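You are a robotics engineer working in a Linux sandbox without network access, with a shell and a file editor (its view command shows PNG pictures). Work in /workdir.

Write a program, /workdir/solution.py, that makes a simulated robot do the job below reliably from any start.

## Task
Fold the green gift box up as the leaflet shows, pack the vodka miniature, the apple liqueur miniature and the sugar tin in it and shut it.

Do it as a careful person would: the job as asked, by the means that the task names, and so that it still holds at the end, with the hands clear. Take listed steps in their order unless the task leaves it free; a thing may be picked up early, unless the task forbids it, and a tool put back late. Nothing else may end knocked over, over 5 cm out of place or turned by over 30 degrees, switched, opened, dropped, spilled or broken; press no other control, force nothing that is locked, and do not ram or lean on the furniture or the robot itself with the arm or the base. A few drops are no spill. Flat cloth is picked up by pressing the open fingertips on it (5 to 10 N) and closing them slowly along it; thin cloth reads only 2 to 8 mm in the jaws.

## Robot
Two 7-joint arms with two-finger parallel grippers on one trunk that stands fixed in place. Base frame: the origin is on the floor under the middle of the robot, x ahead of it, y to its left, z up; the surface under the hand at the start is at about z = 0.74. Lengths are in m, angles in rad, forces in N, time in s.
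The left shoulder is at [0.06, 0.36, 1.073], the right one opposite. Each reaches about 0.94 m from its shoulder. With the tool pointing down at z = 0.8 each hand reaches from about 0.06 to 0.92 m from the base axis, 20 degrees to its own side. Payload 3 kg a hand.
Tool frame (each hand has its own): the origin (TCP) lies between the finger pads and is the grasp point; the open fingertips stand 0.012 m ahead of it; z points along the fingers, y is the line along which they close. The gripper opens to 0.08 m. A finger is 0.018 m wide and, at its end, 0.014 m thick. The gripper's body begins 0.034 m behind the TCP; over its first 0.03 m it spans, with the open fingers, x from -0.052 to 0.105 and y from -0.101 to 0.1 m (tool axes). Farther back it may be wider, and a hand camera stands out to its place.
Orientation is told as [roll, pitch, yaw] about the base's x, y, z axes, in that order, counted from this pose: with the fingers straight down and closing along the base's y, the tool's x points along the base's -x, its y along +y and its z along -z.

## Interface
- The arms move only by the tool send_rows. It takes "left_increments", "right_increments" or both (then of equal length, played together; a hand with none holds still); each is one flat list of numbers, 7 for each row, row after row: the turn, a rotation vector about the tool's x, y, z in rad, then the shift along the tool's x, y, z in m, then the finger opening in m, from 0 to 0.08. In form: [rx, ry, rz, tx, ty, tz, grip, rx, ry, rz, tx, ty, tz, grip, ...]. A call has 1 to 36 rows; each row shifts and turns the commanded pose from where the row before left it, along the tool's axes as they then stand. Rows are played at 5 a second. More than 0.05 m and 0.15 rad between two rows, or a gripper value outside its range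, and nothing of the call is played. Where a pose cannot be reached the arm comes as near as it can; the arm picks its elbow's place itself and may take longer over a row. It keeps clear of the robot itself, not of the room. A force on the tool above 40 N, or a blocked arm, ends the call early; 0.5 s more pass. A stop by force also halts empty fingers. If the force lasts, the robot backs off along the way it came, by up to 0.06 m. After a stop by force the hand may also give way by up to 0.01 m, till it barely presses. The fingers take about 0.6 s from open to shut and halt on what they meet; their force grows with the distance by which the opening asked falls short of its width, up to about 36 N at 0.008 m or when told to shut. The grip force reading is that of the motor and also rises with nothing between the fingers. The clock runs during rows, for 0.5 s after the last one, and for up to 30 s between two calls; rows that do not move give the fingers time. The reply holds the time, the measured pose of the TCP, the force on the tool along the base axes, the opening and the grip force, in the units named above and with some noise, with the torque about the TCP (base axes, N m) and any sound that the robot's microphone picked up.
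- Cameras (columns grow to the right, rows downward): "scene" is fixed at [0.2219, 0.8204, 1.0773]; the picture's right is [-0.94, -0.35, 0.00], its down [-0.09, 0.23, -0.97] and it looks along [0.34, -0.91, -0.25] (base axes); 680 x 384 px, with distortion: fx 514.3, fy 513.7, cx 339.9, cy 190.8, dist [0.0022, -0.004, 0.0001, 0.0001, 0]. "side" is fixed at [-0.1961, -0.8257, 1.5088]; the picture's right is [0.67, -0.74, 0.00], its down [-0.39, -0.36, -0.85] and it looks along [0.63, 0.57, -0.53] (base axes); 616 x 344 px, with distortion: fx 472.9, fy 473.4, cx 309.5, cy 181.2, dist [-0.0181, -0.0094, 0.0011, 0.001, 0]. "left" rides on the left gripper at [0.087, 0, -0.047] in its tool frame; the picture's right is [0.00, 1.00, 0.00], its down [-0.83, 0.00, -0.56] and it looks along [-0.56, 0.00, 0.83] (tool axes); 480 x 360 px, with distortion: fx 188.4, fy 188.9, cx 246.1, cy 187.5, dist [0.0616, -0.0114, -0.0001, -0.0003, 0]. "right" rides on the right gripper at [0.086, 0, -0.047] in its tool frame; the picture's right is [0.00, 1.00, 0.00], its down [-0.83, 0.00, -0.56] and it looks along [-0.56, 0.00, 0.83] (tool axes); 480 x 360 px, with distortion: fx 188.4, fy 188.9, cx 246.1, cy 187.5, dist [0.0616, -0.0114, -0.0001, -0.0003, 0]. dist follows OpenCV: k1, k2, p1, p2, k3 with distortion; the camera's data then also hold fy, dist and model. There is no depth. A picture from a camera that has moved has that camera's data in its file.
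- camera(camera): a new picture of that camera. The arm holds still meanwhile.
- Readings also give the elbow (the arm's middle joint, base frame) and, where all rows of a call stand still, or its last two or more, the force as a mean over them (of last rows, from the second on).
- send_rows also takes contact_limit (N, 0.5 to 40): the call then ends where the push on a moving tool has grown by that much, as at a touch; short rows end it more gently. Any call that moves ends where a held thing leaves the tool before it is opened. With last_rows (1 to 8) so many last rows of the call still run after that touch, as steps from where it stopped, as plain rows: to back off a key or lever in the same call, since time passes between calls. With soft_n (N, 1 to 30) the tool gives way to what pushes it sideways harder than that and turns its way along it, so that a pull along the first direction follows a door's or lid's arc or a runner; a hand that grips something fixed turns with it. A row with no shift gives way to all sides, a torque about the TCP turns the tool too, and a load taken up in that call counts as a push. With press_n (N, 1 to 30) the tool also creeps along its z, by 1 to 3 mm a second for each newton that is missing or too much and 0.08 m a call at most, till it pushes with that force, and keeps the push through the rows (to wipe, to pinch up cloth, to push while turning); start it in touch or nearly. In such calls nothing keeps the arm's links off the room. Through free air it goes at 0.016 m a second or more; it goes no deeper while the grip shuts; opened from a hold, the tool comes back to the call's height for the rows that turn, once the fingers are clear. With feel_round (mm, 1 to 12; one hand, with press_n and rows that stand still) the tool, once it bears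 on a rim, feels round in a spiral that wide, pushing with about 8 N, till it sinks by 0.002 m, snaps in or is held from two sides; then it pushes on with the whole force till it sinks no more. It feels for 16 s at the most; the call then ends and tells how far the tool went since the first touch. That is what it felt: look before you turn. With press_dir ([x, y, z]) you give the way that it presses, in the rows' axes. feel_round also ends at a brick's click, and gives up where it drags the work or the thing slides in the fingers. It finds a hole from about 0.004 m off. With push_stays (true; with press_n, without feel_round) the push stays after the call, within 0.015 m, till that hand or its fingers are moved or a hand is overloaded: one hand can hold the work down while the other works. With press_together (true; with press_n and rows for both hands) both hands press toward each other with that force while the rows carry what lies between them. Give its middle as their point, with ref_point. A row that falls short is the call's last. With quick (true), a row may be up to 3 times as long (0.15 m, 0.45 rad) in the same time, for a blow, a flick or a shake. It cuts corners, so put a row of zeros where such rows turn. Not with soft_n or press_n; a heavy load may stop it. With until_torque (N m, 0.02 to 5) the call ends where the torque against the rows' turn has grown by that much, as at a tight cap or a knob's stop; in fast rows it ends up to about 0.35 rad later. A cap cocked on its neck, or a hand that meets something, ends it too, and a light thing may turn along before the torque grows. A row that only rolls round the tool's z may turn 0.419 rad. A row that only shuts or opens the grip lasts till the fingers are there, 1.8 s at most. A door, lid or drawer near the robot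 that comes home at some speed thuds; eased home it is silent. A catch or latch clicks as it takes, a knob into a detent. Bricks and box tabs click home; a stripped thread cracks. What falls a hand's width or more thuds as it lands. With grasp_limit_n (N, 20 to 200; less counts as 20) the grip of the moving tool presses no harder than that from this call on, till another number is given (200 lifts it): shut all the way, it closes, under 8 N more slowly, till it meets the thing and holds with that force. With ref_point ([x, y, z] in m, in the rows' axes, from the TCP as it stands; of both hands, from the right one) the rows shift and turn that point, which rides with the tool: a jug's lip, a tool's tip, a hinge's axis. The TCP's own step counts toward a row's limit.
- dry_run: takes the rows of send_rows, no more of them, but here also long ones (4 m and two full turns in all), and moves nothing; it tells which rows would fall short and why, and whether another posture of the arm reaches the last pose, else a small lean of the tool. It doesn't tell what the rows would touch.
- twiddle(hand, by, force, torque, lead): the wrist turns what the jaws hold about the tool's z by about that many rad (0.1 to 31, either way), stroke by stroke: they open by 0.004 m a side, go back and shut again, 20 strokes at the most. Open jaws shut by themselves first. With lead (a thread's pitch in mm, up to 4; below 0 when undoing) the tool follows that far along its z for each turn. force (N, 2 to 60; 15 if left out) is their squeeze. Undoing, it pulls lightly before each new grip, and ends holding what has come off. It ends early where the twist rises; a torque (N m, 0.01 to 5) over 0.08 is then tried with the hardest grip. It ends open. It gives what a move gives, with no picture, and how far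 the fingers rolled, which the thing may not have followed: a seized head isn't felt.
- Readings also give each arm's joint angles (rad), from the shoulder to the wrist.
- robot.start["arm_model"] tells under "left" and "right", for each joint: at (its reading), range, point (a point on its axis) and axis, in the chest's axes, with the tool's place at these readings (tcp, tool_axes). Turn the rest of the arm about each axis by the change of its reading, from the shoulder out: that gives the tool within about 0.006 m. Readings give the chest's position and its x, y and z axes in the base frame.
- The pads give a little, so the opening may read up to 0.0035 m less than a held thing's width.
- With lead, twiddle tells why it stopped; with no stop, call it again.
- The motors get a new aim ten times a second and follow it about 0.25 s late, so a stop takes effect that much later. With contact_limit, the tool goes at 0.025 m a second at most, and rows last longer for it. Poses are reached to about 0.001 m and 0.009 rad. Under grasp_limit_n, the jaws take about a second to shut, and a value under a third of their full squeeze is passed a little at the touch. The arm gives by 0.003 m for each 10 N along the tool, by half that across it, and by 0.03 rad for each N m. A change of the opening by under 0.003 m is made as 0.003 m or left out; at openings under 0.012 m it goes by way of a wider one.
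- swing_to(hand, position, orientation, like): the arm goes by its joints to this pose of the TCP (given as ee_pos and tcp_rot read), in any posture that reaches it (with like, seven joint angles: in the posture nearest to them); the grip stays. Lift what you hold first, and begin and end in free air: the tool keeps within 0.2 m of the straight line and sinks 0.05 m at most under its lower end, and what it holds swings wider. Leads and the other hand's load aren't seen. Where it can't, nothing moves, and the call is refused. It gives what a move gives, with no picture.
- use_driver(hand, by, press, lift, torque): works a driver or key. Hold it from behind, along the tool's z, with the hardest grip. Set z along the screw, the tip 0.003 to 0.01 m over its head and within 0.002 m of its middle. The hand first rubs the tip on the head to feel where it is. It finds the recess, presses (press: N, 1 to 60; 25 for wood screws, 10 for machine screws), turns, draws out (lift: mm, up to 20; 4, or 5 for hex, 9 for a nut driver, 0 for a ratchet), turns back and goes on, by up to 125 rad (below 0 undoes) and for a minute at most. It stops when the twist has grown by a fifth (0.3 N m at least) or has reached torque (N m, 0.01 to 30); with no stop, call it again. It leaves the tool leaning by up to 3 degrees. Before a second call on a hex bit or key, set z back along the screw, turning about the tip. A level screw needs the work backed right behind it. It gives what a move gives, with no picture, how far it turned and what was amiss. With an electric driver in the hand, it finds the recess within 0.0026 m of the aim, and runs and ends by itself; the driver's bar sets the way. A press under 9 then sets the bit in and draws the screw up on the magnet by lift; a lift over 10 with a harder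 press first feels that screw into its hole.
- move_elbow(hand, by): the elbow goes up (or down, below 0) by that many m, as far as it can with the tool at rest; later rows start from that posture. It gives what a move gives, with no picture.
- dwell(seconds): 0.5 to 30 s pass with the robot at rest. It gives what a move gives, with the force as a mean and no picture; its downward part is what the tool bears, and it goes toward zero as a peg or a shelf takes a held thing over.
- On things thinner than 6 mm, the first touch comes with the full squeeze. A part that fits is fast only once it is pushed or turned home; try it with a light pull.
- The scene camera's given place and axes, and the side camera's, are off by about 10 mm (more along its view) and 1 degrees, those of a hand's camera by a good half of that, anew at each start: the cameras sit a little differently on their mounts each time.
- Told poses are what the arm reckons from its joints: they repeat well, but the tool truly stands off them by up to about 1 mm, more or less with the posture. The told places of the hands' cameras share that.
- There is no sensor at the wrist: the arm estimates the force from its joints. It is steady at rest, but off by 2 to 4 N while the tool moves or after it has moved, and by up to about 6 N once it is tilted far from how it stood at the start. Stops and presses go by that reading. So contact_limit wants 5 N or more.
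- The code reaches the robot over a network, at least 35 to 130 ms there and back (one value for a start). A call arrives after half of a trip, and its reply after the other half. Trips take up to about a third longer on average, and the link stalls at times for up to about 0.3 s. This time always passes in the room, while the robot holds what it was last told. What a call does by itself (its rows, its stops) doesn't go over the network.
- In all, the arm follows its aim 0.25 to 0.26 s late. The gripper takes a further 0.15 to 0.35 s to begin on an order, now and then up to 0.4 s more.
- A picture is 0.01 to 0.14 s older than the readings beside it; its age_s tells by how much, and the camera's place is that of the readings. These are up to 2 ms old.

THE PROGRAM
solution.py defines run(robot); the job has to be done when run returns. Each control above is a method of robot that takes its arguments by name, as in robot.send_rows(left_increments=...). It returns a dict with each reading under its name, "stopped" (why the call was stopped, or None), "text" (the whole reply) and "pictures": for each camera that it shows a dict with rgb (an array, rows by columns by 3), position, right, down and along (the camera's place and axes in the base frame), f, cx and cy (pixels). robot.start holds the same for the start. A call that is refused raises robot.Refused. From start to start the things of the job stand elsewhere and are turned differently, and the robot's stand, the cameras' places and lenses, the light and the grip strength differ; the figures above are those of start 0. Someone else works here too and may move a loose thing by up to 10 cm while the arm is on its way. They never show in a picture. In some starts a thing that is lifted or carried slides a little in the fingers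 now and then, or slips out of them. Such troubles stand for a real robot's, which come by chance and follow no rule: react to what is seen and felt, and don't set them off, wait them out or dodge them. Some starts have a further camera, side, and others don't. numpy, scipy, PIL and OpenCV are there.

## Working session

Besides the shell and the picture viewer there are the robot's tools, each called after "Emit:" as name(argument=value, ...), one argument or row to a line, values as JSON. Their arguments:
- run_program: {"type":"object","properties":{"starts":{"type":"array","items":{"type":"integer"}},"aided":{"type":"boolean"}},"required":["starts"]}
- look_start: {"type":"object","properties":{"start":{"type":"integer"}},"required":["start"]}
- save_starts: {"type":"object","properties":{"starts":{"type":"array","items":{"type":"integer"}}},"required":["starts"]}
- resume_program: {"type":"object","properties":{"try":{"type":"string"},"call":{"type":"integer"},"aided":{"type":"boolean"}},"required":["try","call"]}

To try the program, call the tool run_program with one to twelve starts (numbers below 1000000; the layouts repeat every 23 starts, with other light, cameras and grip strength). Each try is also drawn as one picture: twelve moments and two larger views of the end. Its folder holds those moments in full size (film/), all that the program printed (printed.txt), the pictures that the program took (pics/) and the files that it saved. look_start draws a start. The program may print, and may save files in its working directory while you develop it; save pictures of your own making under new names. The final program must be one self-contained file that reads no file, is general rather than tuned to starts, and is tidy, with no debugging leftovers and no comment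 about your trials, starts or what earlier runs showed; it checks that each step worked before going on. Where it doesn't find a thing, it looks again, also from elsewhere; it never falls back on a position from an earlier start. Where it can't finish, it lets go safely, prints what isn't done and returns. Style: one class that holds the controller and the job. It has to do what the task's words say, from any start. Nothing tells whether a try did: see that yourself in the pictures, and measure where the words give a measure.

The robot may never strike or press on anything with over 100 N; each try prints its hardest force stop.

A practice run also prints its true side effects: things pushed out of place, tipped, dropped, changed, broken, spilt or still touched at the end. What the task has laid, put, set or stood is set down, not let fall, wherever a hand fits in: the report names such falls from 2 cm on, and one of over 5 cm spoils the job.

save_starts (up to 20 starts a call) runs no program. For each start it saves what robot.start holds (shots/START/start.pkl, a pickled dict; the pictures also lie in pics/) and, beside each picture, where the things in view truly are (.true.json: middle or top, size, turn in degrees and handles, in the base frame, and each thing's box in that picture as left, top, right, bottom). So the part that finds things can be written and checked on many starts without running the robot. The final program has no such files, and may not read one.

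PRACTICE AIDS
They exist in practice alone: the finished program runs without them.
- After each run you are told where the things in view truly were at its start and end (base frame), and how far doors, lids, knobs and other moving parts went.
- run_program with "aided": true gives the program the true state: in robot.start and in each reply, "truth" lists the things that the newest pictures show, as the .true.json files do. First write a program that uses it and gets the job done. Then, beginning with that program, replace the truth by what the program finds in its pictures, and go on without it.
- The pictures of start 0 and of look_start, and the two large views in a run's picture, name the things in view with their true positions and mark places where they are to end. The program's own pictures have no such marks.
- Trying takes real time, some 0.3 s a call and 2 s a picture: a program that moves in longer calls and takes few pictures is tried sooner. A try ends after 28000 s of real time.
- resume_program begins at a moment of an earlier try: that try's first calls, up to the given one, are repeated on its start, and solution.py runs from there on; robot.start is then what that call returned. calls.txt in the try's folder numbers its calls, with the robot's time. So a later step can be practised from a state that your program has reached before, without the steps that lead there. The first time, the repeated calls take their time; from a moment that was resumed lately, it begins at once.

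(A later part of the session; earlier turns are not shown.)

```bash
cd /workdir; sed -n 420,790p dev/main.py
```

```text
            return corner(side, x, -5, z)

        hand, wall = hand_of(side), hand_of(side) + ' wall'
        if self.angle(wall) < 18:
            self.get_under(side, 234, -5, 58)
            self.move(hand, *[at(a) for a in steps(16, 64, 8)], speed=90)
            self.wait(3)
            self.move(hand, *[at(a) for a in steps(56, 32, 8)], corner(side, 235, -5, 70), corner(side, 235, -5, 140), watching(side))
            self.shape.update({wall: 27, hand + ' top': 8})
            self.look(wall, hand + ' top')
        if self.angle(wall) < 18:
            raise Trouble(f'the {wall} did not come up')

    def raise_back(self):
        """Raises the back wall by its left ear, in two grips, and keeps hold of it."""
        def swing_up(start, end, lean):
            self.move('left', ear_grip(start, ear, lean, 50), ear_grip(start, ear, lean), jaws=30)
            self.pinch('left', 'back ear')
            self.move('left', *[ear_grip(a, np.interp(a - start, (0, 25), (ear, 65)), lean) for a in steps(start + 5, end, 6)], speed=90)

        ear, end = self.angle('left back ear'), 89
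        self.come_in(-1, ear_grip(self.angle('back'), ear, 35 if self.angle('back') < 18 else 60, 90), jaws=30)
        if self.angle('back') < 18:
            swing_up(self.angle('back'), 60, 35)
            self.wait(5)
            self.move('left', *[ear_grip(a, np.interp(a, (30, 45), (ear, 65)), 35) for a in steps(55, 28, 5)], speed=90)
            self.let_go('left')
            self.move('left', ear_grip(28, ear, 35, 50))
            self.shape['back'] = 25
            self.look('back')
            if self.angle('back') < 18:
                raise Trouble('the back wall did not come up')
        swing_up(self.angle('back'), end, 60)
        self.leave_front(1)
        self.shape.update({'back': 88, 'left back ear': 65})
        for _ in range(3):
            self.look('back')
            if self.angle('back') > 86.5:
                return
            end += min(89 - self.angle('back'), 10)
            self.move('left', ear_grip(end, 65, 60), speed=40)
        raise Trouble('the back wall does not stand upright')

    def roll_side(self, side):
        """Rolls a side up and over its ears."""
        def finger(x, z, width, lean, back=0.0):
            return pose((side * x, 0, z), ry(side * lean) @ ALONG, (0, side * (width / 2 + back), 12))

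        def push(wall, top):
            x, z = on_inner_wall(wall, top, 43)
            return finger(max(x, on_inner_wall(wall, top, 61)[0]), z, 44, 12, 14)

        def shove(x):
            return finger(x, 44, -80, 40)

        hand = hand_of(side)
        if self.angle(hand + ' wall') < 38:
            self.come_in(side, finger(245, 42, 44, 12, 14), jaws=44)
            self.move(hand, *[push(*a) for a in ((20, 2), (30, 2), (42, 4), (55, 6), (70, 10), (84, 15), (88, 25), (90, 35), (90, 45))], speed=65)
            tops = steps(50, 80, 5)
        else:  # a side that has sprung back stays curled, so the outer finger has to lead
            self.come_in(side, shove(210), jaws=80)
            self.move(hand, shove(106), speed=50)
            tops = steps(65, 80, 5)
        self.shape.update({hand + ' wall': 50, hand + ' top': 50, hand + ' inner': 55})
        points = [on_inner_wall(90, top, 29 + (top - 45) / 5) for top in tops]
        self.move(hand, *[finger(x, z, 109 - x, np.interp(top, (55, 80), (12, 0))) for top, (x, z) in zip(tops, points)],
                  jaws=[109 - x for x, _ in points], speed=20)
        self.latch_side(side)

    def latch_side(self, side):
        """Squeezes and rocks a rolled side until its tabs are in their slots, then presses them home from above."""
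        def squeeze(lean):
            return pose((side * 98.5, 0, 37), ry(side * lean) @ ALONG)

        def on_top(z):
            return pose((side * 99, 0, z), ALONG, (0, 0, 12))

        hand, self.clicks = hand_of(side), 0
        for _ in range(3):
            self.move(hand, shift(x=-side * 4) @ squeeze(-9), jaws=30, speed=60)
            self.move(hand, jaws=0)
            for _ in range(6):
                self.move(hand, squeeze(1))
                flat = self.width(hand) < 9.6
                self.move(hand, squeeze(-9))
                if flat:
                    break
            self.let_go(hand, 40, 65)
            if self.clicks < 2:
                self.move(hand, jaws=0)
                self.move(hand, on_top(72))
                self.move(hand, on_top(63), speed=15)
                self.move(hand, on_top(80), on_top(100), jaws=[0, 30])
            if self.clicks >= 2:
                break
        else:
            raise Trouble(f'the tabs of the {hand} side did not click home')
        self.move(hand, shift(x=side * 60) @ on_top(130))
        fixed = {hand + ' wall': 90, hand + ' top': 82, hand + ' inner': 98, hand + ' back ear': 90, hand + ' front ear': 90}
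        self.shape.update(fixed)
        self.loose = [name for name in self.loose if name not in fixed]

    def close_right_side(self):
        self.watch('back', 'right wall', 'right top', 'right inner')
        self.hold_front(1, 70)
        self.look()
        self.raise_back()
        self.roll_side(1)
        self.move('left', *[hinge((-100, 61.6, 0), rz(a)) @ self.local('left') for a in (7, 15)], speed=90)
        self.let_go('left', 20)
        self.move('left', shift(z=35) @ self.local('left'), pose((-150, 0, 125), ALONG))
        self.shape['left back ear'] = 86

    def close_left_side(self):
        self.watch('left back ear', 'left wall', 'left top', 'left inner')
        self.hold_front(1, 70)
        self.look()
        self.start_side(-1)
        self.roll_side(-1)
        self.leave_front(1)

    # ------------------------------------------------------------------ packing

    def card(self):
        poses = placed(self.shape)[RIM_PANEL]
        return np.einsum('nij,nj->ni', poses[:, :3, :2], RIM_POINT) + poses[:, :3, 3]

    def best_grip(self, name, leaning):
        """The hand and the grip, in the gift's frame, that keep clear of everything with the least turn; first, by how much they fail to."""
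        thing = self.gifts[name]
        others = [moved(T, GIFTS[other].form.solid) for other, T in self.gifts.items() if other != name]
        obstacles = np.concatenate([self.card(), moved(self.leaflet, TENT), *others])
        hand, options = 'left' if thing[1, 3] > self.shape['y'] else 'right', []
        for upright in GIFTS[name].form.grips:
            for roll, pitch in product((0, -14, 14), (0, -20, 20)) if leaning else [(0, 0)]:
                grip = shift(z=abs(roll) / 2) @ upright @ pose((0, 0, 0), rx(roll) @ ry(pitch))
                way = [shift(z=z) @ thing @ grip for z in (0, 70, 160, 310)]
                fault = max(max(6 - clearance(T, 64, obstacles), strain(hand, T)) for T in way)
                options.append((fault, abs(roll) + abs(pitch) + 10 * way[0][0, 0], hand, grip))
        fault, _, hand, grip = min(options, key=lambda option: option[:2])
        return fault, hand, grip

    def pick(self, name, leaning=False):
        """Takes a gift off the table. Returns the hand and the gift's pose in it."""
        _, hand, grip = self.best_grip(name, leaning)
        idle = 1 if hand == 'left' else -1
        self.fly(hand_of(idle), pose((500, self.shape['y'] - idle * 420, 0), rz(60 * idle) @ DOWN))
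        self.fly(hand, self.gifts[name] @ grip)
        for height in (180, 70, 45, 110, 70):
            expected, target = self.gifts[name], self.gifts[name] @ grip
            above = shift(z=height) @ target
            self.play({hand: [raised(above, self.aim[hand][2, 3]), above]}, {hand: 80})
            seen = self.spot(name, self.views(hand))
            grip = min(grip, hinge(grip[:3, 3], rz(180)) @ grip, key=lambda other: apart(target, self.gifts[name] @ other, 50))
            if apart(target, self.gifts[name] @ grip, 50) > 35:
                raise Trouble(f'the {name} is no longer where it was')
            if seen and height < 120 and apart(expected, self.gifts[name], 50) < 8:
                break
        else:
            raise Trouble(f'the {name} is not clearly seen')
        self.play({hand: [shift(z=z) @ self.gifts[name] @ grip for z in (35, 0)]}, {hand: 64}, speed=80)
        self.pinch(hand, name, GIFTS[name].form.width)
        self.play({hand: [shift(z=35) @ self.aim[hand]]})
        return hand, inverse(grip)

    def in_hand(self, hand, held):
        """Where the gift lies in the hand now, since it may have slid or tipped between the pads."""
        name = self.holding[hand]
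        found = fit_gift(GIFTS[name], self.views(hand), self.shape, self.whites,
                         lambda x, z, pitch: self.measured(hand) @ pose((x, 0, z), ry(pitch)) @ held, [(0, 0, 0)], (2, 2, 4))
        return held if found is None else inverse(self.measured(hand)) @ found

    def set_down(self, hand, held, place, axes, lowest):
        """Lowers the gift until it touches down with its middle over a place, lets go and rises."""
        solid = moved(pose((0, 0, 0), axes) @ held, GIFTS[self.holding[hand]].form.solid)
        down = raised(pose(place - (*(axes @ held[:3, 3])[:2], solid[:, 2].min()), axes), lowest)
        above = raised(down, self.aim[hand][2, 3])
        self.play({hand: [above, shift(z=12) @ down]})
        self.play({hand: [down]}, speed=25)
        self.let_go(hand, self.width(hand) + 9)
        self.play({hand: [down @ shift(z=-30), shift(z=70) @ down @ shift(z=-30)]})

    def put_aside(self, name, keep_off, distance):
        """Lays a gift on the nearest free part of the table that is this far from some points."""
        hand, held = self.pick(name, leaning=True)
        thing = self.gifts[name]
        spots = moved(self.table, [(x, y, 0) for x in range(70, 560, 10) for y in range(45, 1200, 10)])
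        others = [T[:3, 3] for other, T in self.gifts.items() if other != name]
        reach = np.linalg.norm((spots - SHOULDERS[hand])[:, :2], axis=1)
        faults = [least - cKDTree(np.array(points)[:, :2]).query(spots[:, :2])[0]
                  for points, least in ((keep_off, distance), (moved(self.leaflet, TENT), 120), (others, 115))]
        fault = np.maximum(np.max(faults + [340 - reach, reach - 680], axis=0), 0)
        spot = spots[np.argmin(20 * fault + np.linalg.norm(spots - thing[:3, 3], axis=1))]
        axes = rz(-yaw_of(self.aim[hand] @ pose((0, 0, 0), DOWN))) @ self.aim[hand][:3, :3]
        self.play({hand: [pose((*spot[:2], self.aim[hand][2, 3]), self.aim[hand][:3, :3])]})
        self.set_down(hand, self.in_hand(hand, held), spot, axes, TABLE + inverse(held)[2, 3])
        if not self.spot(name, self.views(hand)):
            raise Trouble(f'the {name} is not where it was laid')

    def packed(self, name):
        x, y, _ = moved(inverse(self.box) @ self.gifts[name], GIFTS[name].form.solid).T
        return np.abs(x).max() < 102 and np.abs(y).max() < 68

    def pack(self, name):
        self.seek(name)
        self.look()
        if self.packed(name):
            return
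        if self.best_grip(name, False)[0] > 0:
            self.put_aside(name, self.card(), 135)
        hand, held = self.pick(name)
        slot, here = GIFTS[name].slot, self.local(hand)
        out = np.sign(here[0, 3]) * 275
        axes = ry(-12 * slot) @ ALONG
        detour = [pose((out, here[1, 3], here[2, 3]), here[:3, :3]), pose((out, 0, here[2, 3]), here[:3, :3])]
        self.move(hand, *detour, pose((out, -15, here[2, 3]), ALONG), pose((0.7 * out, -15, 105), ALONG), pose((0.5 * out, -15, 108), axes))
        self.look()
        held = self.in_hand(hand, held)
        self.set_down(hand, held, moved(self.box, (50 * slot, 3 * abs(slot), 4)), self.box[:3, :3] @ axes, TABLE + (26 if slot else 36))
        self.move(hand, pose((50 * slot, -15, 150), ALONG), jaws=80)
        if not self.spot(name, self.views(hand), 3) or not self.packed(name):
            raise Trouble(f'the {name} is not seen in the box')

    # ------------------------------------------------------------------ shutting

    def tuck_grip(self, side, out=0.0, **angles):
        return self.panel('tuck', **angles) @ pose((side * 30, 286 + out, 1.5), rx(-90) @ outward(side))

    def hold_tuck(self, side):
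        hand = hand_of(side)
        self.come_in(side, self.tuck_grip(side, 75), jaws=50)
        if self.look() > 12:
            raise Trouble('the box is no longer where it was')
        self.move(hand, self.tuck_grip(side, 50), self.tuck_grip(side))
        self.pinch(hand, 'tuck flap')

    def overbend_wing(self, side, target):
        def at(angle):
            place = self.panel(hand + ' wing', **{hand + ' wing': angle}) @ shift(side * 128, 192)
            return pose(place[:3, 3] - place[:3, 2] * (np.abs(place[:3, 2] @ axes[:, :2]) @ (9, 14)), axes, (0, 0, 12))

        hand, axes = hand_of(side), rz(-side * 15) @ ry(side * 60) @ ALONG
        self.come_in(side, shift(x=side * 70, z=40) @ at(-25), jaws=0)
        self.move(hand, shift(x=side * 45) @ at(-25), at(-25))
        self.move(hand, *[at(a) for a in steps(-15, target, 12)], speed=90)
        self.wait(7)
        self.move(hand, *[at(a) for a in steps(140, 65, 18)], shift(x=side * 110, z=60) @ at(65))

    def fold_wing(self, side):
        wing, holder = hand_of(side) + ' wing', hand_of(-side)
        self.watch(wing, 'lid')
        self.hold_tuck(-side)
        self.crease(wing, 76, 91, partial(self.overbend_wing, side))
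        self.let_go(holder, 40, 70)

    def hold_wall(self):
        down = pose((-105, 0, 66), outward(-1, 38), (-3, 0, 12))
        self.move('left', shift(x=-40, z=40) @ down, shift(x=-10, z=15) @ down, shift(z=4) @ down, jaws=70)
        self.move('left', shift(z=-7) @ down, speed=15)

    def leave_wall(self):
        self.move('left', self.local('left') @ shift(z=-60), watching(-1))

    def overbend_tuck(self, target):
        """Bends the tuck flap in the jaws. The lid leans back meanwhile, so that the hand clears the front wall."""
        def at(angle, out=0.0):
            return self.tuck_grip(1, out, lid=np.interp(angle, (65, 100), (self.angle('lid'), -10)), tuck=min(angle, 100))

        self.hold_tuck(1)
        self.hold_wall()
        self.move('right', *[at(a) for a in steps(self.angle('tuck'), target, 8)], speed=120)
        self.wait(7)
        self.move('right', *[at(a) for a in steps(target - 8, 58, 8)])
        self.let_go('right', 40)
        self.move('right', at(58, 50), shift(z=60) @ at(30, 50))
        self.leave_wall()

    def open_lid(self):
        """Pushes a lid that has sprung back upright again, by the edge of its tuck flap."""
        def at(lid):
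            return pose(moved(self.panel('tuck', lid=lid), (20, 300, 1.5)), rx(15) @ outward(1), (0, -14, 0))

        first = shift(y=-18) @ at(self.angle('lid'))
        self.hold_wall()
        self.move('right', shift(x=200, z=50) @ first, shift(z=50) @ first, first, jaws=0)
        self.move('right', *[at(a) for a in steps(self.angle('lid'), -14, 8)], speed=60)
        self.wait(7)
        self.move('right', shift(y=-30) @ at(-14), shift(y=-30, z=60) @ at(-14))
        self.leave_wall()
        self.shape['lid'] = 0
        self.watch('lid', 'tuck')
        if self.angle('lid') > 20:
            raise Trouble('the lid does not stand open')

    def on_lid(self, lid, tilt, width, reach=49.0):
        """The rear fingertip on the lid this far from its crease, and the hand tilted forward from square to it."""
        return self.panel('lid', lid=lid) @ pose((0, 124.6 + reach, 0), rx(180 + tilt) @ outward(1), (0, -width / 2, 12))

    def tuck_in(self):
        """Takes the lid down by its corner, wedged between the fingertips, and steers the tuck flap in behind the front wall."""
        def wedge(lid):
            tuck = 111 - (111 - self.angle('tuck')) * np.interp(lid, (self.angle('lid'), 56), (1, 0)) ** 1.5
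            front = moved(self.panel('tuck', lid=lid, tuck=tuck), (0, 287, 0))
            depth = moved(inverse(self.panel('lid', lid=lid)), front)[2] - 1
            tilt = np.degrees(np.arcsin(depth / 70)) + self.angle('back') + lid - 180
            return pose(front, rx(max(tilt, -20)) @ outward(1), (0, 35, 12))

        self.hold_wall()
        self.move('right', raised(self.local('right'), 270), shift(z=45) @ wedge(self.angle('lid')), jaws=70)
        if self.look() > 12:
            raise Trouble('the box is no longer where it was')
        entered = 157 - self.angle('back')
        self.move('right', *[wedge(a) for a in steps(self.angle('lid'), entered, 5)], speed=70)
        self.shape.update({'lid': 40, 'tuck': 62})
        handover = ((2, 26, 73), (5, 16, 76), (8, 6, 80), (11, -1, 80))
        self.move('right', *[self.on_lid(entered + more, tilt, width) for more, tilt, width in handover], jaws=[width for *_, width in handover], speed=120)
        self.move('right', *[self.on_lid(a, -1, 80) for a in steps(entered + 11, entered + 22, 4)], speed=40)
        self.wait(5)
        self.play({'right': [shift(z=50) @ self.aim['right']]})
        self.leave_wall()

    def shut_lid(self):
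        self.watch('lid', 'tuck')
        if self.angle('lid') < 66:
            if self.angle('lid') > 20:
                self.open_lid()
            self.crease('tuck', 42, 60, self.overbend_tuck, ['lid'])
            self.tuck_in()
            self.shape.update({'back': 91, 'lid': 89, 'tuck': 90})
            self.watch('lid', 'tuck')
        if self.angle('lid') < 66:
            raise Trouble('the tuck flap did not go in')
        self.move('right', shift(z=70) @ self.on_lid(80, 6, 0, 92), self.on_lid(self.angle('lid') - 6, 6, 0, 92), jaws=0)
        self.move('right', self.on_lid(182.5 - self.angle('back'), 6, 0, 92), speed=20)
        self.wait(5)
        self.play({'right': [shift(z=120) @ self.aim['right']]})
        self.wait(5)
        self.watch('lid')
        if self.angle('back') + self.angle('lid') < 175:
            raise Trouble('the lid does not stay shut')

    # ------------------------------------------------------------------ the job

    def steps(self):
        return [('find the things', self.survey), ('lay the blank out', self.lay_out), ('raise the front wall', self.raise_front),
                *[(f'fold the {hand_of(side)} ears in', partial(self.fold_ears, side)) for side in (1, -1)],
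                ('raise the back and close the right side', self.close_right_side), ('close the left side', self.close_left_side),
                *[(f'pack the {name}', partial(self.pack, name)) for name in GIFTS],
                *[(f'bend the {hand_of(side)} wing', partial(self.fold_wing, side)) for side in (1, -1)], ('shut the lid', self.shut_lid)]

    def attempt(self, what, step):
        for _ in range(6):
            try:
                step()
                return True
            except Trouble as trouble:
                print(f'Could not {what}: {trouble}')
                self.back_off()
        return False

    def run(self):
        todo = self.steps()
        while todo and self.attempt(*todo[0]):
            todo.pop(0)
        print('Not done: ' + '; '.join(what for what, _ in todo) if todo else 'The box is folded, packed and shut.')


def run(robot):
    GiftBox(robot).run()
```

```bash
cd /workdir; sed -n 1,250p dev/vis.py; cat dev/wrap.py st.sh exp.sh
```

```text
import re
from collections import namedtuple
from contextlib import suppress
from functools import partial
from itertools import product

import numpy as np
import cv2
from scipy.spatial import cKDTree
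from scipy.spatial.transform import Rotation

HANDS = ('left', 'right')
SIDES = (-1, 1)
TABLE = 740.0
DOWN = np.diag([-1.0, 1.0, -1.0])


# ---------------------------------------------------------------------- poses (mm and degrees)

def turn(axis, degrees):
    return cv2.Rodrigues(np.radians(degrees) * np.asarray(axis, float))[0]


def rx(degrees):
    return turn((1, 0, 0), degrees)


def ry(degrees):
    return turn((0, 1, 0), degrees)


def rz(degrees):
    return turn((0, 0, 1), degrees)


def pose(place, axes=np.eye(3), point=(0, 0, 0)):
    """The pose with these axes that has its own `point` at `place`."""
    T = np.eye(4)
    T[:3, :3] = axes
    T[:3, 3] = np.asarray(place, float) - axes @ np.asarray(point, float)
    return T


def hinge(point, axes):
    return pose(point, axes, point)


def shift(x=0.0, y=0.0, z=0.0):
    return pose((x, y, z))


def on_table(x, y, yaw):
    return pose((x, y, TABLE), rz(yaw))


def yaw_of(T):
    return np.degrees(np.arctan2(T[1, 0], T[0, 0]))


def raised(T, z):
    return shift(z=max(z - T[2, 3], 0)) @ T


def moved(T, points):
    return np.asarray(points, float) @ T[:3, :3].T + T[:3, 3]


def inverse(T):
    return np.linalg.inv(T)


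def twist(A, B):
    return Rotation.from_matrix(A[:3, :3].T @ B[:3, :3]).as_rotvec()


def apart(A, B, radius=0.0):
    """How far two poses differ, for a thing of this radius."""
    return np.linalg.norm(A[:3, 3] - B[:3, 3]) + radius * np.linalg.norm(twist(A, B))


def blend(A, B, s):
    return pose(A[:3, 3] + s * (B[:3, 3] - A[:3, 3]), A[:3, :3] @ Rotation.from_rotvec(s * twist(A, B)).as_matrix())


def polar(degrees):
    return np.array([np.cos(np.radians(degrees)), np.sin(np.radians(degrees))])


def wrap(degrees):
    return (degrees + 180) % 360 - 180


def steps(a, b, size):
    return np.linspace(a, b, int(np.ceil(abs(b - a) / size)) + 1)


def at_height(points, z):
    return np.c_[points, np.broadcast_to(z, len(points))]


def hand_of(side):
    return 'right' if side > 0 else 'left'


def outward(side, lean=0.0):
    """Jaws across the box, camera and lean toward this side."""
    return ry(side * lean) @ rz(90 + 90 * side) @ DOWN


ALONG = rz(90) @ DOWN


# ---------------------------------------------------------------------- the blank
# Its frame: the origin under the middle of the floor panel, x to the right, y toward the lid. The card is 3 mm thick.

def both(half):
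    return half + [(-x, y) for x, y in half[::-1]]


def across(half):
    return [(x, -y) for x, y in half] + half[::-1]


def cut_blank():
    """Each panel's parent, a point on its crease, the crease's axis and its outline, counter-clockwise."""
    ear = [(100, 65.4), (154, 65.4), (157.5, 69), (157.5, 107), (132, 120.7), (100, 122.6)]
    wing = [(92, 128), (100, 128.8), (110, 133.3), (119, 139.9), (128.7, 150.6), (136.6, 161.6), (146.4, 178.5), (146.4, 218.7), (92, 238.1)]
    panels = {'base': (None, (0, 0), (1, 0), both([(103.4, -61.6), (103.4, 61.6)])),
              'front': ('base', (0, -61.6), (-1, 0), both([(100, -124.4), (100, -61.6)])),
              'back': ('base', (0, 61.6), (1, 0), both([(100, 61.6), (100, 124.6)])),
              'lid': ('back', (0, 124.6), (1, 0), both([(92, 124.6), (92, 243.9)])),
              'tuck': ('lid', (0, 243.9), (1, 0), both([(88.3, 243.9), (88.3, 282), (86, 289), (81.5, 294.5), (75, 298.7), (67, 300.5)]))}
    for side in (1, -1):
        name = hand_of(side) + ' '
        for part, parent, crease, outline in (
                ('back ear', 'back', 100, ear),
                ('front ear', 'front', 100, [(x, -y) for x, y in ear[::-1]]),
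                ('wall', 'base', 103.4, across([(103.4, 63.3), (166.3, 63.3)])),
                ('top', name + 'wall', 166.3, across([(166.3, 59.2), (173.1, 59.2)])),
                ('inner', name + 'top', 173.1, across([(173.1, 59.2), (234.2, 55.9)])),
                ('wing', 'lid', 92, wing)):
            panels[name + part] = (parent, (side * crease, 0), (0, -side), [(side * x, y) for x, y in outline[::side]])
    return panels


PANELS = cut_blank()
NAMES = list(PANELS)
PLACE = ('x', 'y', 'yaw')
MOUNTS = {h: [f'{h} camera {i}' for i in range(6)] for h in HANDS}


def panel_poses(shape):
    """Where each panel's flat coordinates lie in the box's frame, with the creases at these angles."""
    poses = {}
    for name, (parent, point, axis, _) in PANELS.items():
        poses[name] = poses[parent] @ hinge((*point, 1.5), turn((*axis, 0), shape.get(name, 0))) if parent else np.eye(4)
    return poses


def placed(shape):
    return on_table(*(shape[k] for k in PLACE)) @ np.array(list(panel_poses(shape).values()))


def sides_of(outline):
    """The corners of a convex outline, its sides and their outward normals."""
    corners = np.array(outline, float)
    sides = np.roll(corners, -1, axis=0) - corners
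    return corners, sides, sides[:, ::-1] * (1, -1) / np.linalg.norm(sides, axis=1)[:, None]


BOUNDS = [(normals.T, (corners * normals).sum(1)) for corners, _, normals in (sides_of(p[3]) for p in PANELS.values())]


def within(panel, points, margin=0.0):
    normals, offsets = BOUNDS[panel]
    return (points @ normals - offsets < margin).all(-1)


def rim_points():
    """Points round each panel: the panel, the place, the outward normal and the panel beyond (-1 at a cut edge)."""
    rim = []
    for i, (name, (parent, _, _, outline)) in enumerate(PANELS.items()):
        joined = [j for j, other in enumerate(NAMES) if other == parent or PANELS[other][0] == name]
        holes = [[(x + u, y + v) for u, v in both([(2.4, 12.9), (2.4, -12.9)])] for x in (-96.8, 96.8) for y in (-32.6, 32.6)] if not parent else []
        for corner, side, normal in (edge for loop in [outline] + holes for edge in zip(*sides_of(loop))):
            count = max(round(np.linalg.norm(side) / 5), 1)
            for point in corner + np.outer((np.arange(count) + 0.5) / count, side):
                rim.append((i, point, normal, next((j for j in joined if within(j, point + 0.3 * normal)), -1)))
    return [np.array(column) for column in zip(*rim)]


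RIM_PANEL, RIM_POINT, RIM_NORMAL, RIM_BEYOND = rim_points()


# ---------------------------------------------------------------------- seeing the box

def eye_of(view, shape):
    """The camera's pose, with its mount as calibrated."""
    mount = np.array([shape.get(k, 0.0) for k in MOUNTS.get(view['name'], range(6))])
    return view['pose'] @ pose(mount[:3], turn(mount[3:], 1))


def project(view, eye, points):
    local = (points - eye[:3, 3]) @ eye[:3, :3]
    flat = local[..., :2] / np.maximum(local[..., 2:], 2)
    r2 = np.minimum((flat ** 2).sum(-1, keepdims=True), 3)
    return flat * (1 + view['dist'][0] * r2 + view['dist'][1] * r2 ** 2) * view['focal'] + view['centre']


def sample(image, pixels):
    return cv2.remap(image, pixels.astype(np.float32), None, cv2.INTER_LINEAR, borderMode=cv2.BORDER_REPLICATE)


def in_frame(view, pixels, margin=4):
    return ((pixels > margin) & (pixels < np.array(view['green'].shape[::-1]) - 1 - margin)).all(-1)


def hand_parts(width):
    """Boxes round the parts of a hand in its tool frame, the camera last."""
    parts = [((-32, -103, -110), (32, 103, -33)), ((-56, -92, -420), (56, 92, -100)), ((-54, -30, -92), (-30, 30, -42))]
    for s in SIDES:
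        parts += [((-11, s * (width / 2 - 2), -15), (11, s * (width / 2 + 17), 13)), ((-12, s * (width / 2 + 3), -34), (12, s * (width / 2 + 28), -12))]
    return np.sort(parts + [((30, -20, -95), (114, 20, -38))], axis=1)


def behind_hands(view, eye, points):
    """Which of these points a part of either hand hides."""
    hidden = np.zeros(len(points), bool)
    for hand, (T, width) in view['hands'].items():
        source = moved(inverse(T), eye[:3, 3])
        rays = moved(inverse(T), points) - source + 1e-9
        for part in hand_parts(width)[:-1 if hand == view['name'] else None]:
            ends = (part[:, None] - source) / rays
            hidden |= np.maximum(ends.min(0).max(1), 0) < np.minimum(ends.max(0).min(1), 1)
    return hidden


def crossing(panel, P, eye, points):
    """Whether the sight line through each point meets this panel, and how far beyond the point."""
    start = moved(inverse(P), eye[:3, 3])
    ray = moved(inverse(P), points) - start
    share = (1.5 - start[2]) / (ray[..., 2] + 1e-9)
    return within(panel, start[:2] + share[..., None] * ray[..., :2], 1.5) & (share > 0), (share - 1) * np.linalg.norm(ray, axis=-1)


def edges_in(view, shape):
    """The card's edges that this view should show: panel, place on it, pixel, outward normal, and whether only green lies behind."""
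    eye, poses = eye_of(view, shape), placed(shape)
    T, cut = poses[RIM_PANEL], RIM_BEYOND < 0
    source = np.einsum('ni,nij->nj', eye[:3, 3] - T[:, :3, 3], T[:, :3, :3])


# ---- practice wrapper (never part of the final file)
import pickle, base64, time, traceback
np.set_printoptions(precision=1, suppress=True, linewidth=200)
SHORT = {'front': 'F', 'back': 'B', 'tuck': 'tuck', 'lid': 'lid'}
for _s in HANDS: SHORT.update({f'{_s} {a}': _s[0] + b for a, b in (('front ear', 'fe'), ('back ear', 'be'), ('wall', 'o'), ('top', 't'), ('inner', 'i'), ('wing', 'w'))})
def mine(k):
    for a, b in (('front wall', 'front'), ('back wall', 'back'), ('tuck flap', 'tuck'), ('outer wall', 'wall'), ('wall top', 'top'), ('inner wall', 'inner'), ('lid wing', 'wing')): k = k.replace(a, b)
    return k
def log(*a):
    with open('log.txt', 'a') as f: print(*a, file=f)
class Dev(GiftBox):
    def __init__(s, robot):
        s.n = 0; s.truth = {}; s.tag = ''; s.fails = 0
        super().__init__(robot); s.take(robot.start)
    def take(s, rep):
        t = rep.get('truth')
        if t:
            if isinstance(t, dict): t = t.get('things', t)
            for x in t: s.truth[x['name'].replace('green gift box ', '')] = dict(x, at=s.n)
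    def call(s, control, **a):
        s.n += 1; r = super().call(control, **a)
        if control == 'camera':
            s.take(r)
            with open('views.pkl', 'ab') as f: pickle.dump(dict(n=s.n, camera=a['camera'], state={k: v for k, v in s.state.items() if k not in ('pictures', 'text', 'truth', 'arm_model')}, truth=dict(s.truth), tag=s.tag, shape=dict(s.shape), loose=list(s.loose), changed=getattr(s, 'changed', None), by=s.where()), f)
        else:
            B = s.box if 'x' in s.shape else np.eye(4)
            log(f'#{s.n} {s.where()}', *[f"{h[0]} {(inverse(B) @ s.measured(h))[:3, 3].round().astype(int)} w={s.width(h):.1f} F={np.round(B[:3, :3].T @ s.state[h + '_ft_force']).astype(int)}" for h in HANDS], r.get('stopped') or '', *re.findall('heard.*', r.get('text', '')), *[l + str(np.round([s.state[h + '_joint angles'] for h in HANDS], 2).tolist()) for l in r.get('text', '').split('\n') if 'short' in l])
        return r
    def play(s, *a, **k):
        super().play(*a, **k)
        if s.truth and s.where().endswith('tuck_in') and s.aim['right'][2, 3] < TABLE + 120:
            s.call('camera', camera='scene'); t = s.true_shape(); log(f'#{s.n} TUCK', (inverse(s.box) @ on_table(t['x'], t['y'], t['yaw']))[:2, 3], {k: t[k] for k in ('lid', 'tuck', 'front') if k in t})
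    def where(s):
        return '/'.join([f.name for f in traceback.extract_stack() if f.name in GiftBox.__dict__ and f.name not in ('run', 'attempt', 'call', 'send', 'play', 'move', 'views')][-3:])
    def true_shape(s):
        b = s.truth['green gift box']; c = np.array(b['centre']); yaw = b['yaw']; num = []
        for k, off in (('tuck flap', 90), ('lid', 90), ('back wall', 90), ('left inner wall', 180), ('right inner wall', 0), ('left wall top', 180), ('right wall top', 0), ('left outer wall', 180), ('right outer wall', 0), ('front wall', -90)):
            if k in s.truth and 'pivot' in s.truth[k] and s.truth[k]['at'] == b['at']:
                v = np.array(s.truth[k]['pivot']) - c; d = wrap(np.degrees(np.arctan2(v[1], v[0])) - off - yaw)
                if abs(d) < 1 and np.linalg.norm(v[:2]) > 0.1: num.append(d)
        return dict({mine(k): v['now'] for k, v in s.truth.items() if 'now' in v and v['at'] >= s.n - 2}, x=c[0] * 1e3, y=c[1] * 1e3, yaw=yaw + (np.mean(num) if num else 0))
    def look(s, *changed, views=None):
        s.changed = changed; views = views or s.views(); s.changed = None; keep = {}
        real = globals()['track']
        def spy(*a): keep['r'] = real(*a); return keep['r']
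        globals()['track'] = spy; t0 = time.process_time()
        try: return super().look(*changed, views=views)
        except Trouble:
            if not TRUST: raise
            return 0
        finally:
            globals()['track'] = real; r = keep['r']; e = r.shape
            if s.truth:
                t = s.true_shape()
                log(f"#{s.n} LOOK {s.where()} {r.share:.2f} {time.process_time() - t0:.1f}s d={np.array([wrap(e[k] - t[k]) for k in PLACE])}", *[f"{SHORT[k]}={t[k]:.1f}{e.get(k, 0) - t[k]:+.1f}" for k in SHORT if k in t and (k in changed or abs(e.get(k, 0) - t[k]) > 2.5)])
                if TRUST: s.shape.update(t)
            else: log(f"#{s.n} LOOK {s.where()} {r.share:.2f} {np.array([e[k] for k in PLACE])}", *[f"{SHORT[k]}={e.get(k, 0):.1f}" for k in s.loose])
    def spot(s, name, views, z=0.0):
        ok = super().spot(name, views, z); t = s.truth.get(name)
        log(f'#{s.n} SPOT {name[:5]}', ok and (s.gifts[name][:2, 3], round(yaw_of(s.gifts[name]))), t and (np.array(t['centre']) * 1e3, t['yaw'], t['tilt'])); return ok
    def in_hand(s, hand, held):
        r = super().in_hand(hand, held); t = s.truth.get(s.holding[hand])
        log(f'#{s.n} HELD', held[:3, 3], r[:3, 3], np.degrees(twist(held, r)), t and (moved(inverse(s.measured(hand)), np.array(t['centre']) * 1e3), t['tilt'])); return r
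    def back_off(s):
        print(f'  (call {s.n})'); s.fails += 1
        if s.fails > FAILS: s.call('camera', camera='scene'); s.views(); raise StopIteration
        super().back_off()
def run(robot):
    c = Dev(robot); first = 0
    if RESUME:
        st = pickle.loads(base64.b64decode(RESUME)); first = st.pop('_done') + 1; c.__dict__.update(st); c.fails = 0
    try:
        for i, (what, step) in list(enumerate(c.steps()))[first:]:
            c.tag = what; log('==', i, what)
            if not c.attempt(what, step): print('GAVE UP', what); break
            pickle.dump(dict({k: v for k, v in c.__dict__.items() if k not in ('robot', 'state')}, _done=i), open(f'after_{i}.pkl', 'wb'))
            if i == UNTIL: break
    except StopIteration: pass
    print(f'ended at step {i}, call {c.n}, t={c.state["clock"]}')
#!/bin/bash
# usage: [UNTIL=n] [TRUST=1] [FAILS=n] ./st.sh [run step_done]   (practice build);  ./st.sh final  (clean build)
cd /workdir
if [ "$1" = final ]; then cat dev/vis.py dev/main.py > solution.py; exit; fi
python3 - "$@" <<'PY'
import sys, glob, base64, pickle, os
res = 'None'
if len(sys.argv) > 2:
    f = glob.glob(f'runs/{sys.argv[1]}/**/after_{sys.argv[2]}.pkl', recursive=True)[0]
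    raw = open(f, 'rb').read(); res = repr(base64.b64encode(raw).decode()); print('resume', f.split('/')[1], 'call', pickle.loads(raw)['n'])
src = open('dev/vis.py').read() + open('dev/main.py').read().split('\n\ndef run(robot):')[0]
g = os.environ.get
open('solution.py', 'w').write(src + open('dev/wrap.py').read() + f"\nRESUME = {res}\nUNTIL = {g('UNTIL')}\nTRUST = {g('TRUST', 0)}\nFAILS = {g('FAILS', 99)}\n")
PY
#!/bin/bash
# usage: ./exp.sh RUN STEP file.py : practice build whose run() is replaced by the experiment in file.py (gets c = Dev with state loaded)
./st.sh $1 $2
cat >> solution.py <<'PY'
def run(robot):
    c = Dev(robot); st = pickle.loads(base64.b64decode(RESUME)); st.pop('_done'); c.__dict__.update(st); c.fails = 0
    c.aim = {h: c.measured(h) for h in HANDS}; c.jaws = {h: 0.0 if c.width(h) < 4 else round(c.width(h)) for h in HANDS}
    experiment(c)
PY
cat $3 >> solution.py
```

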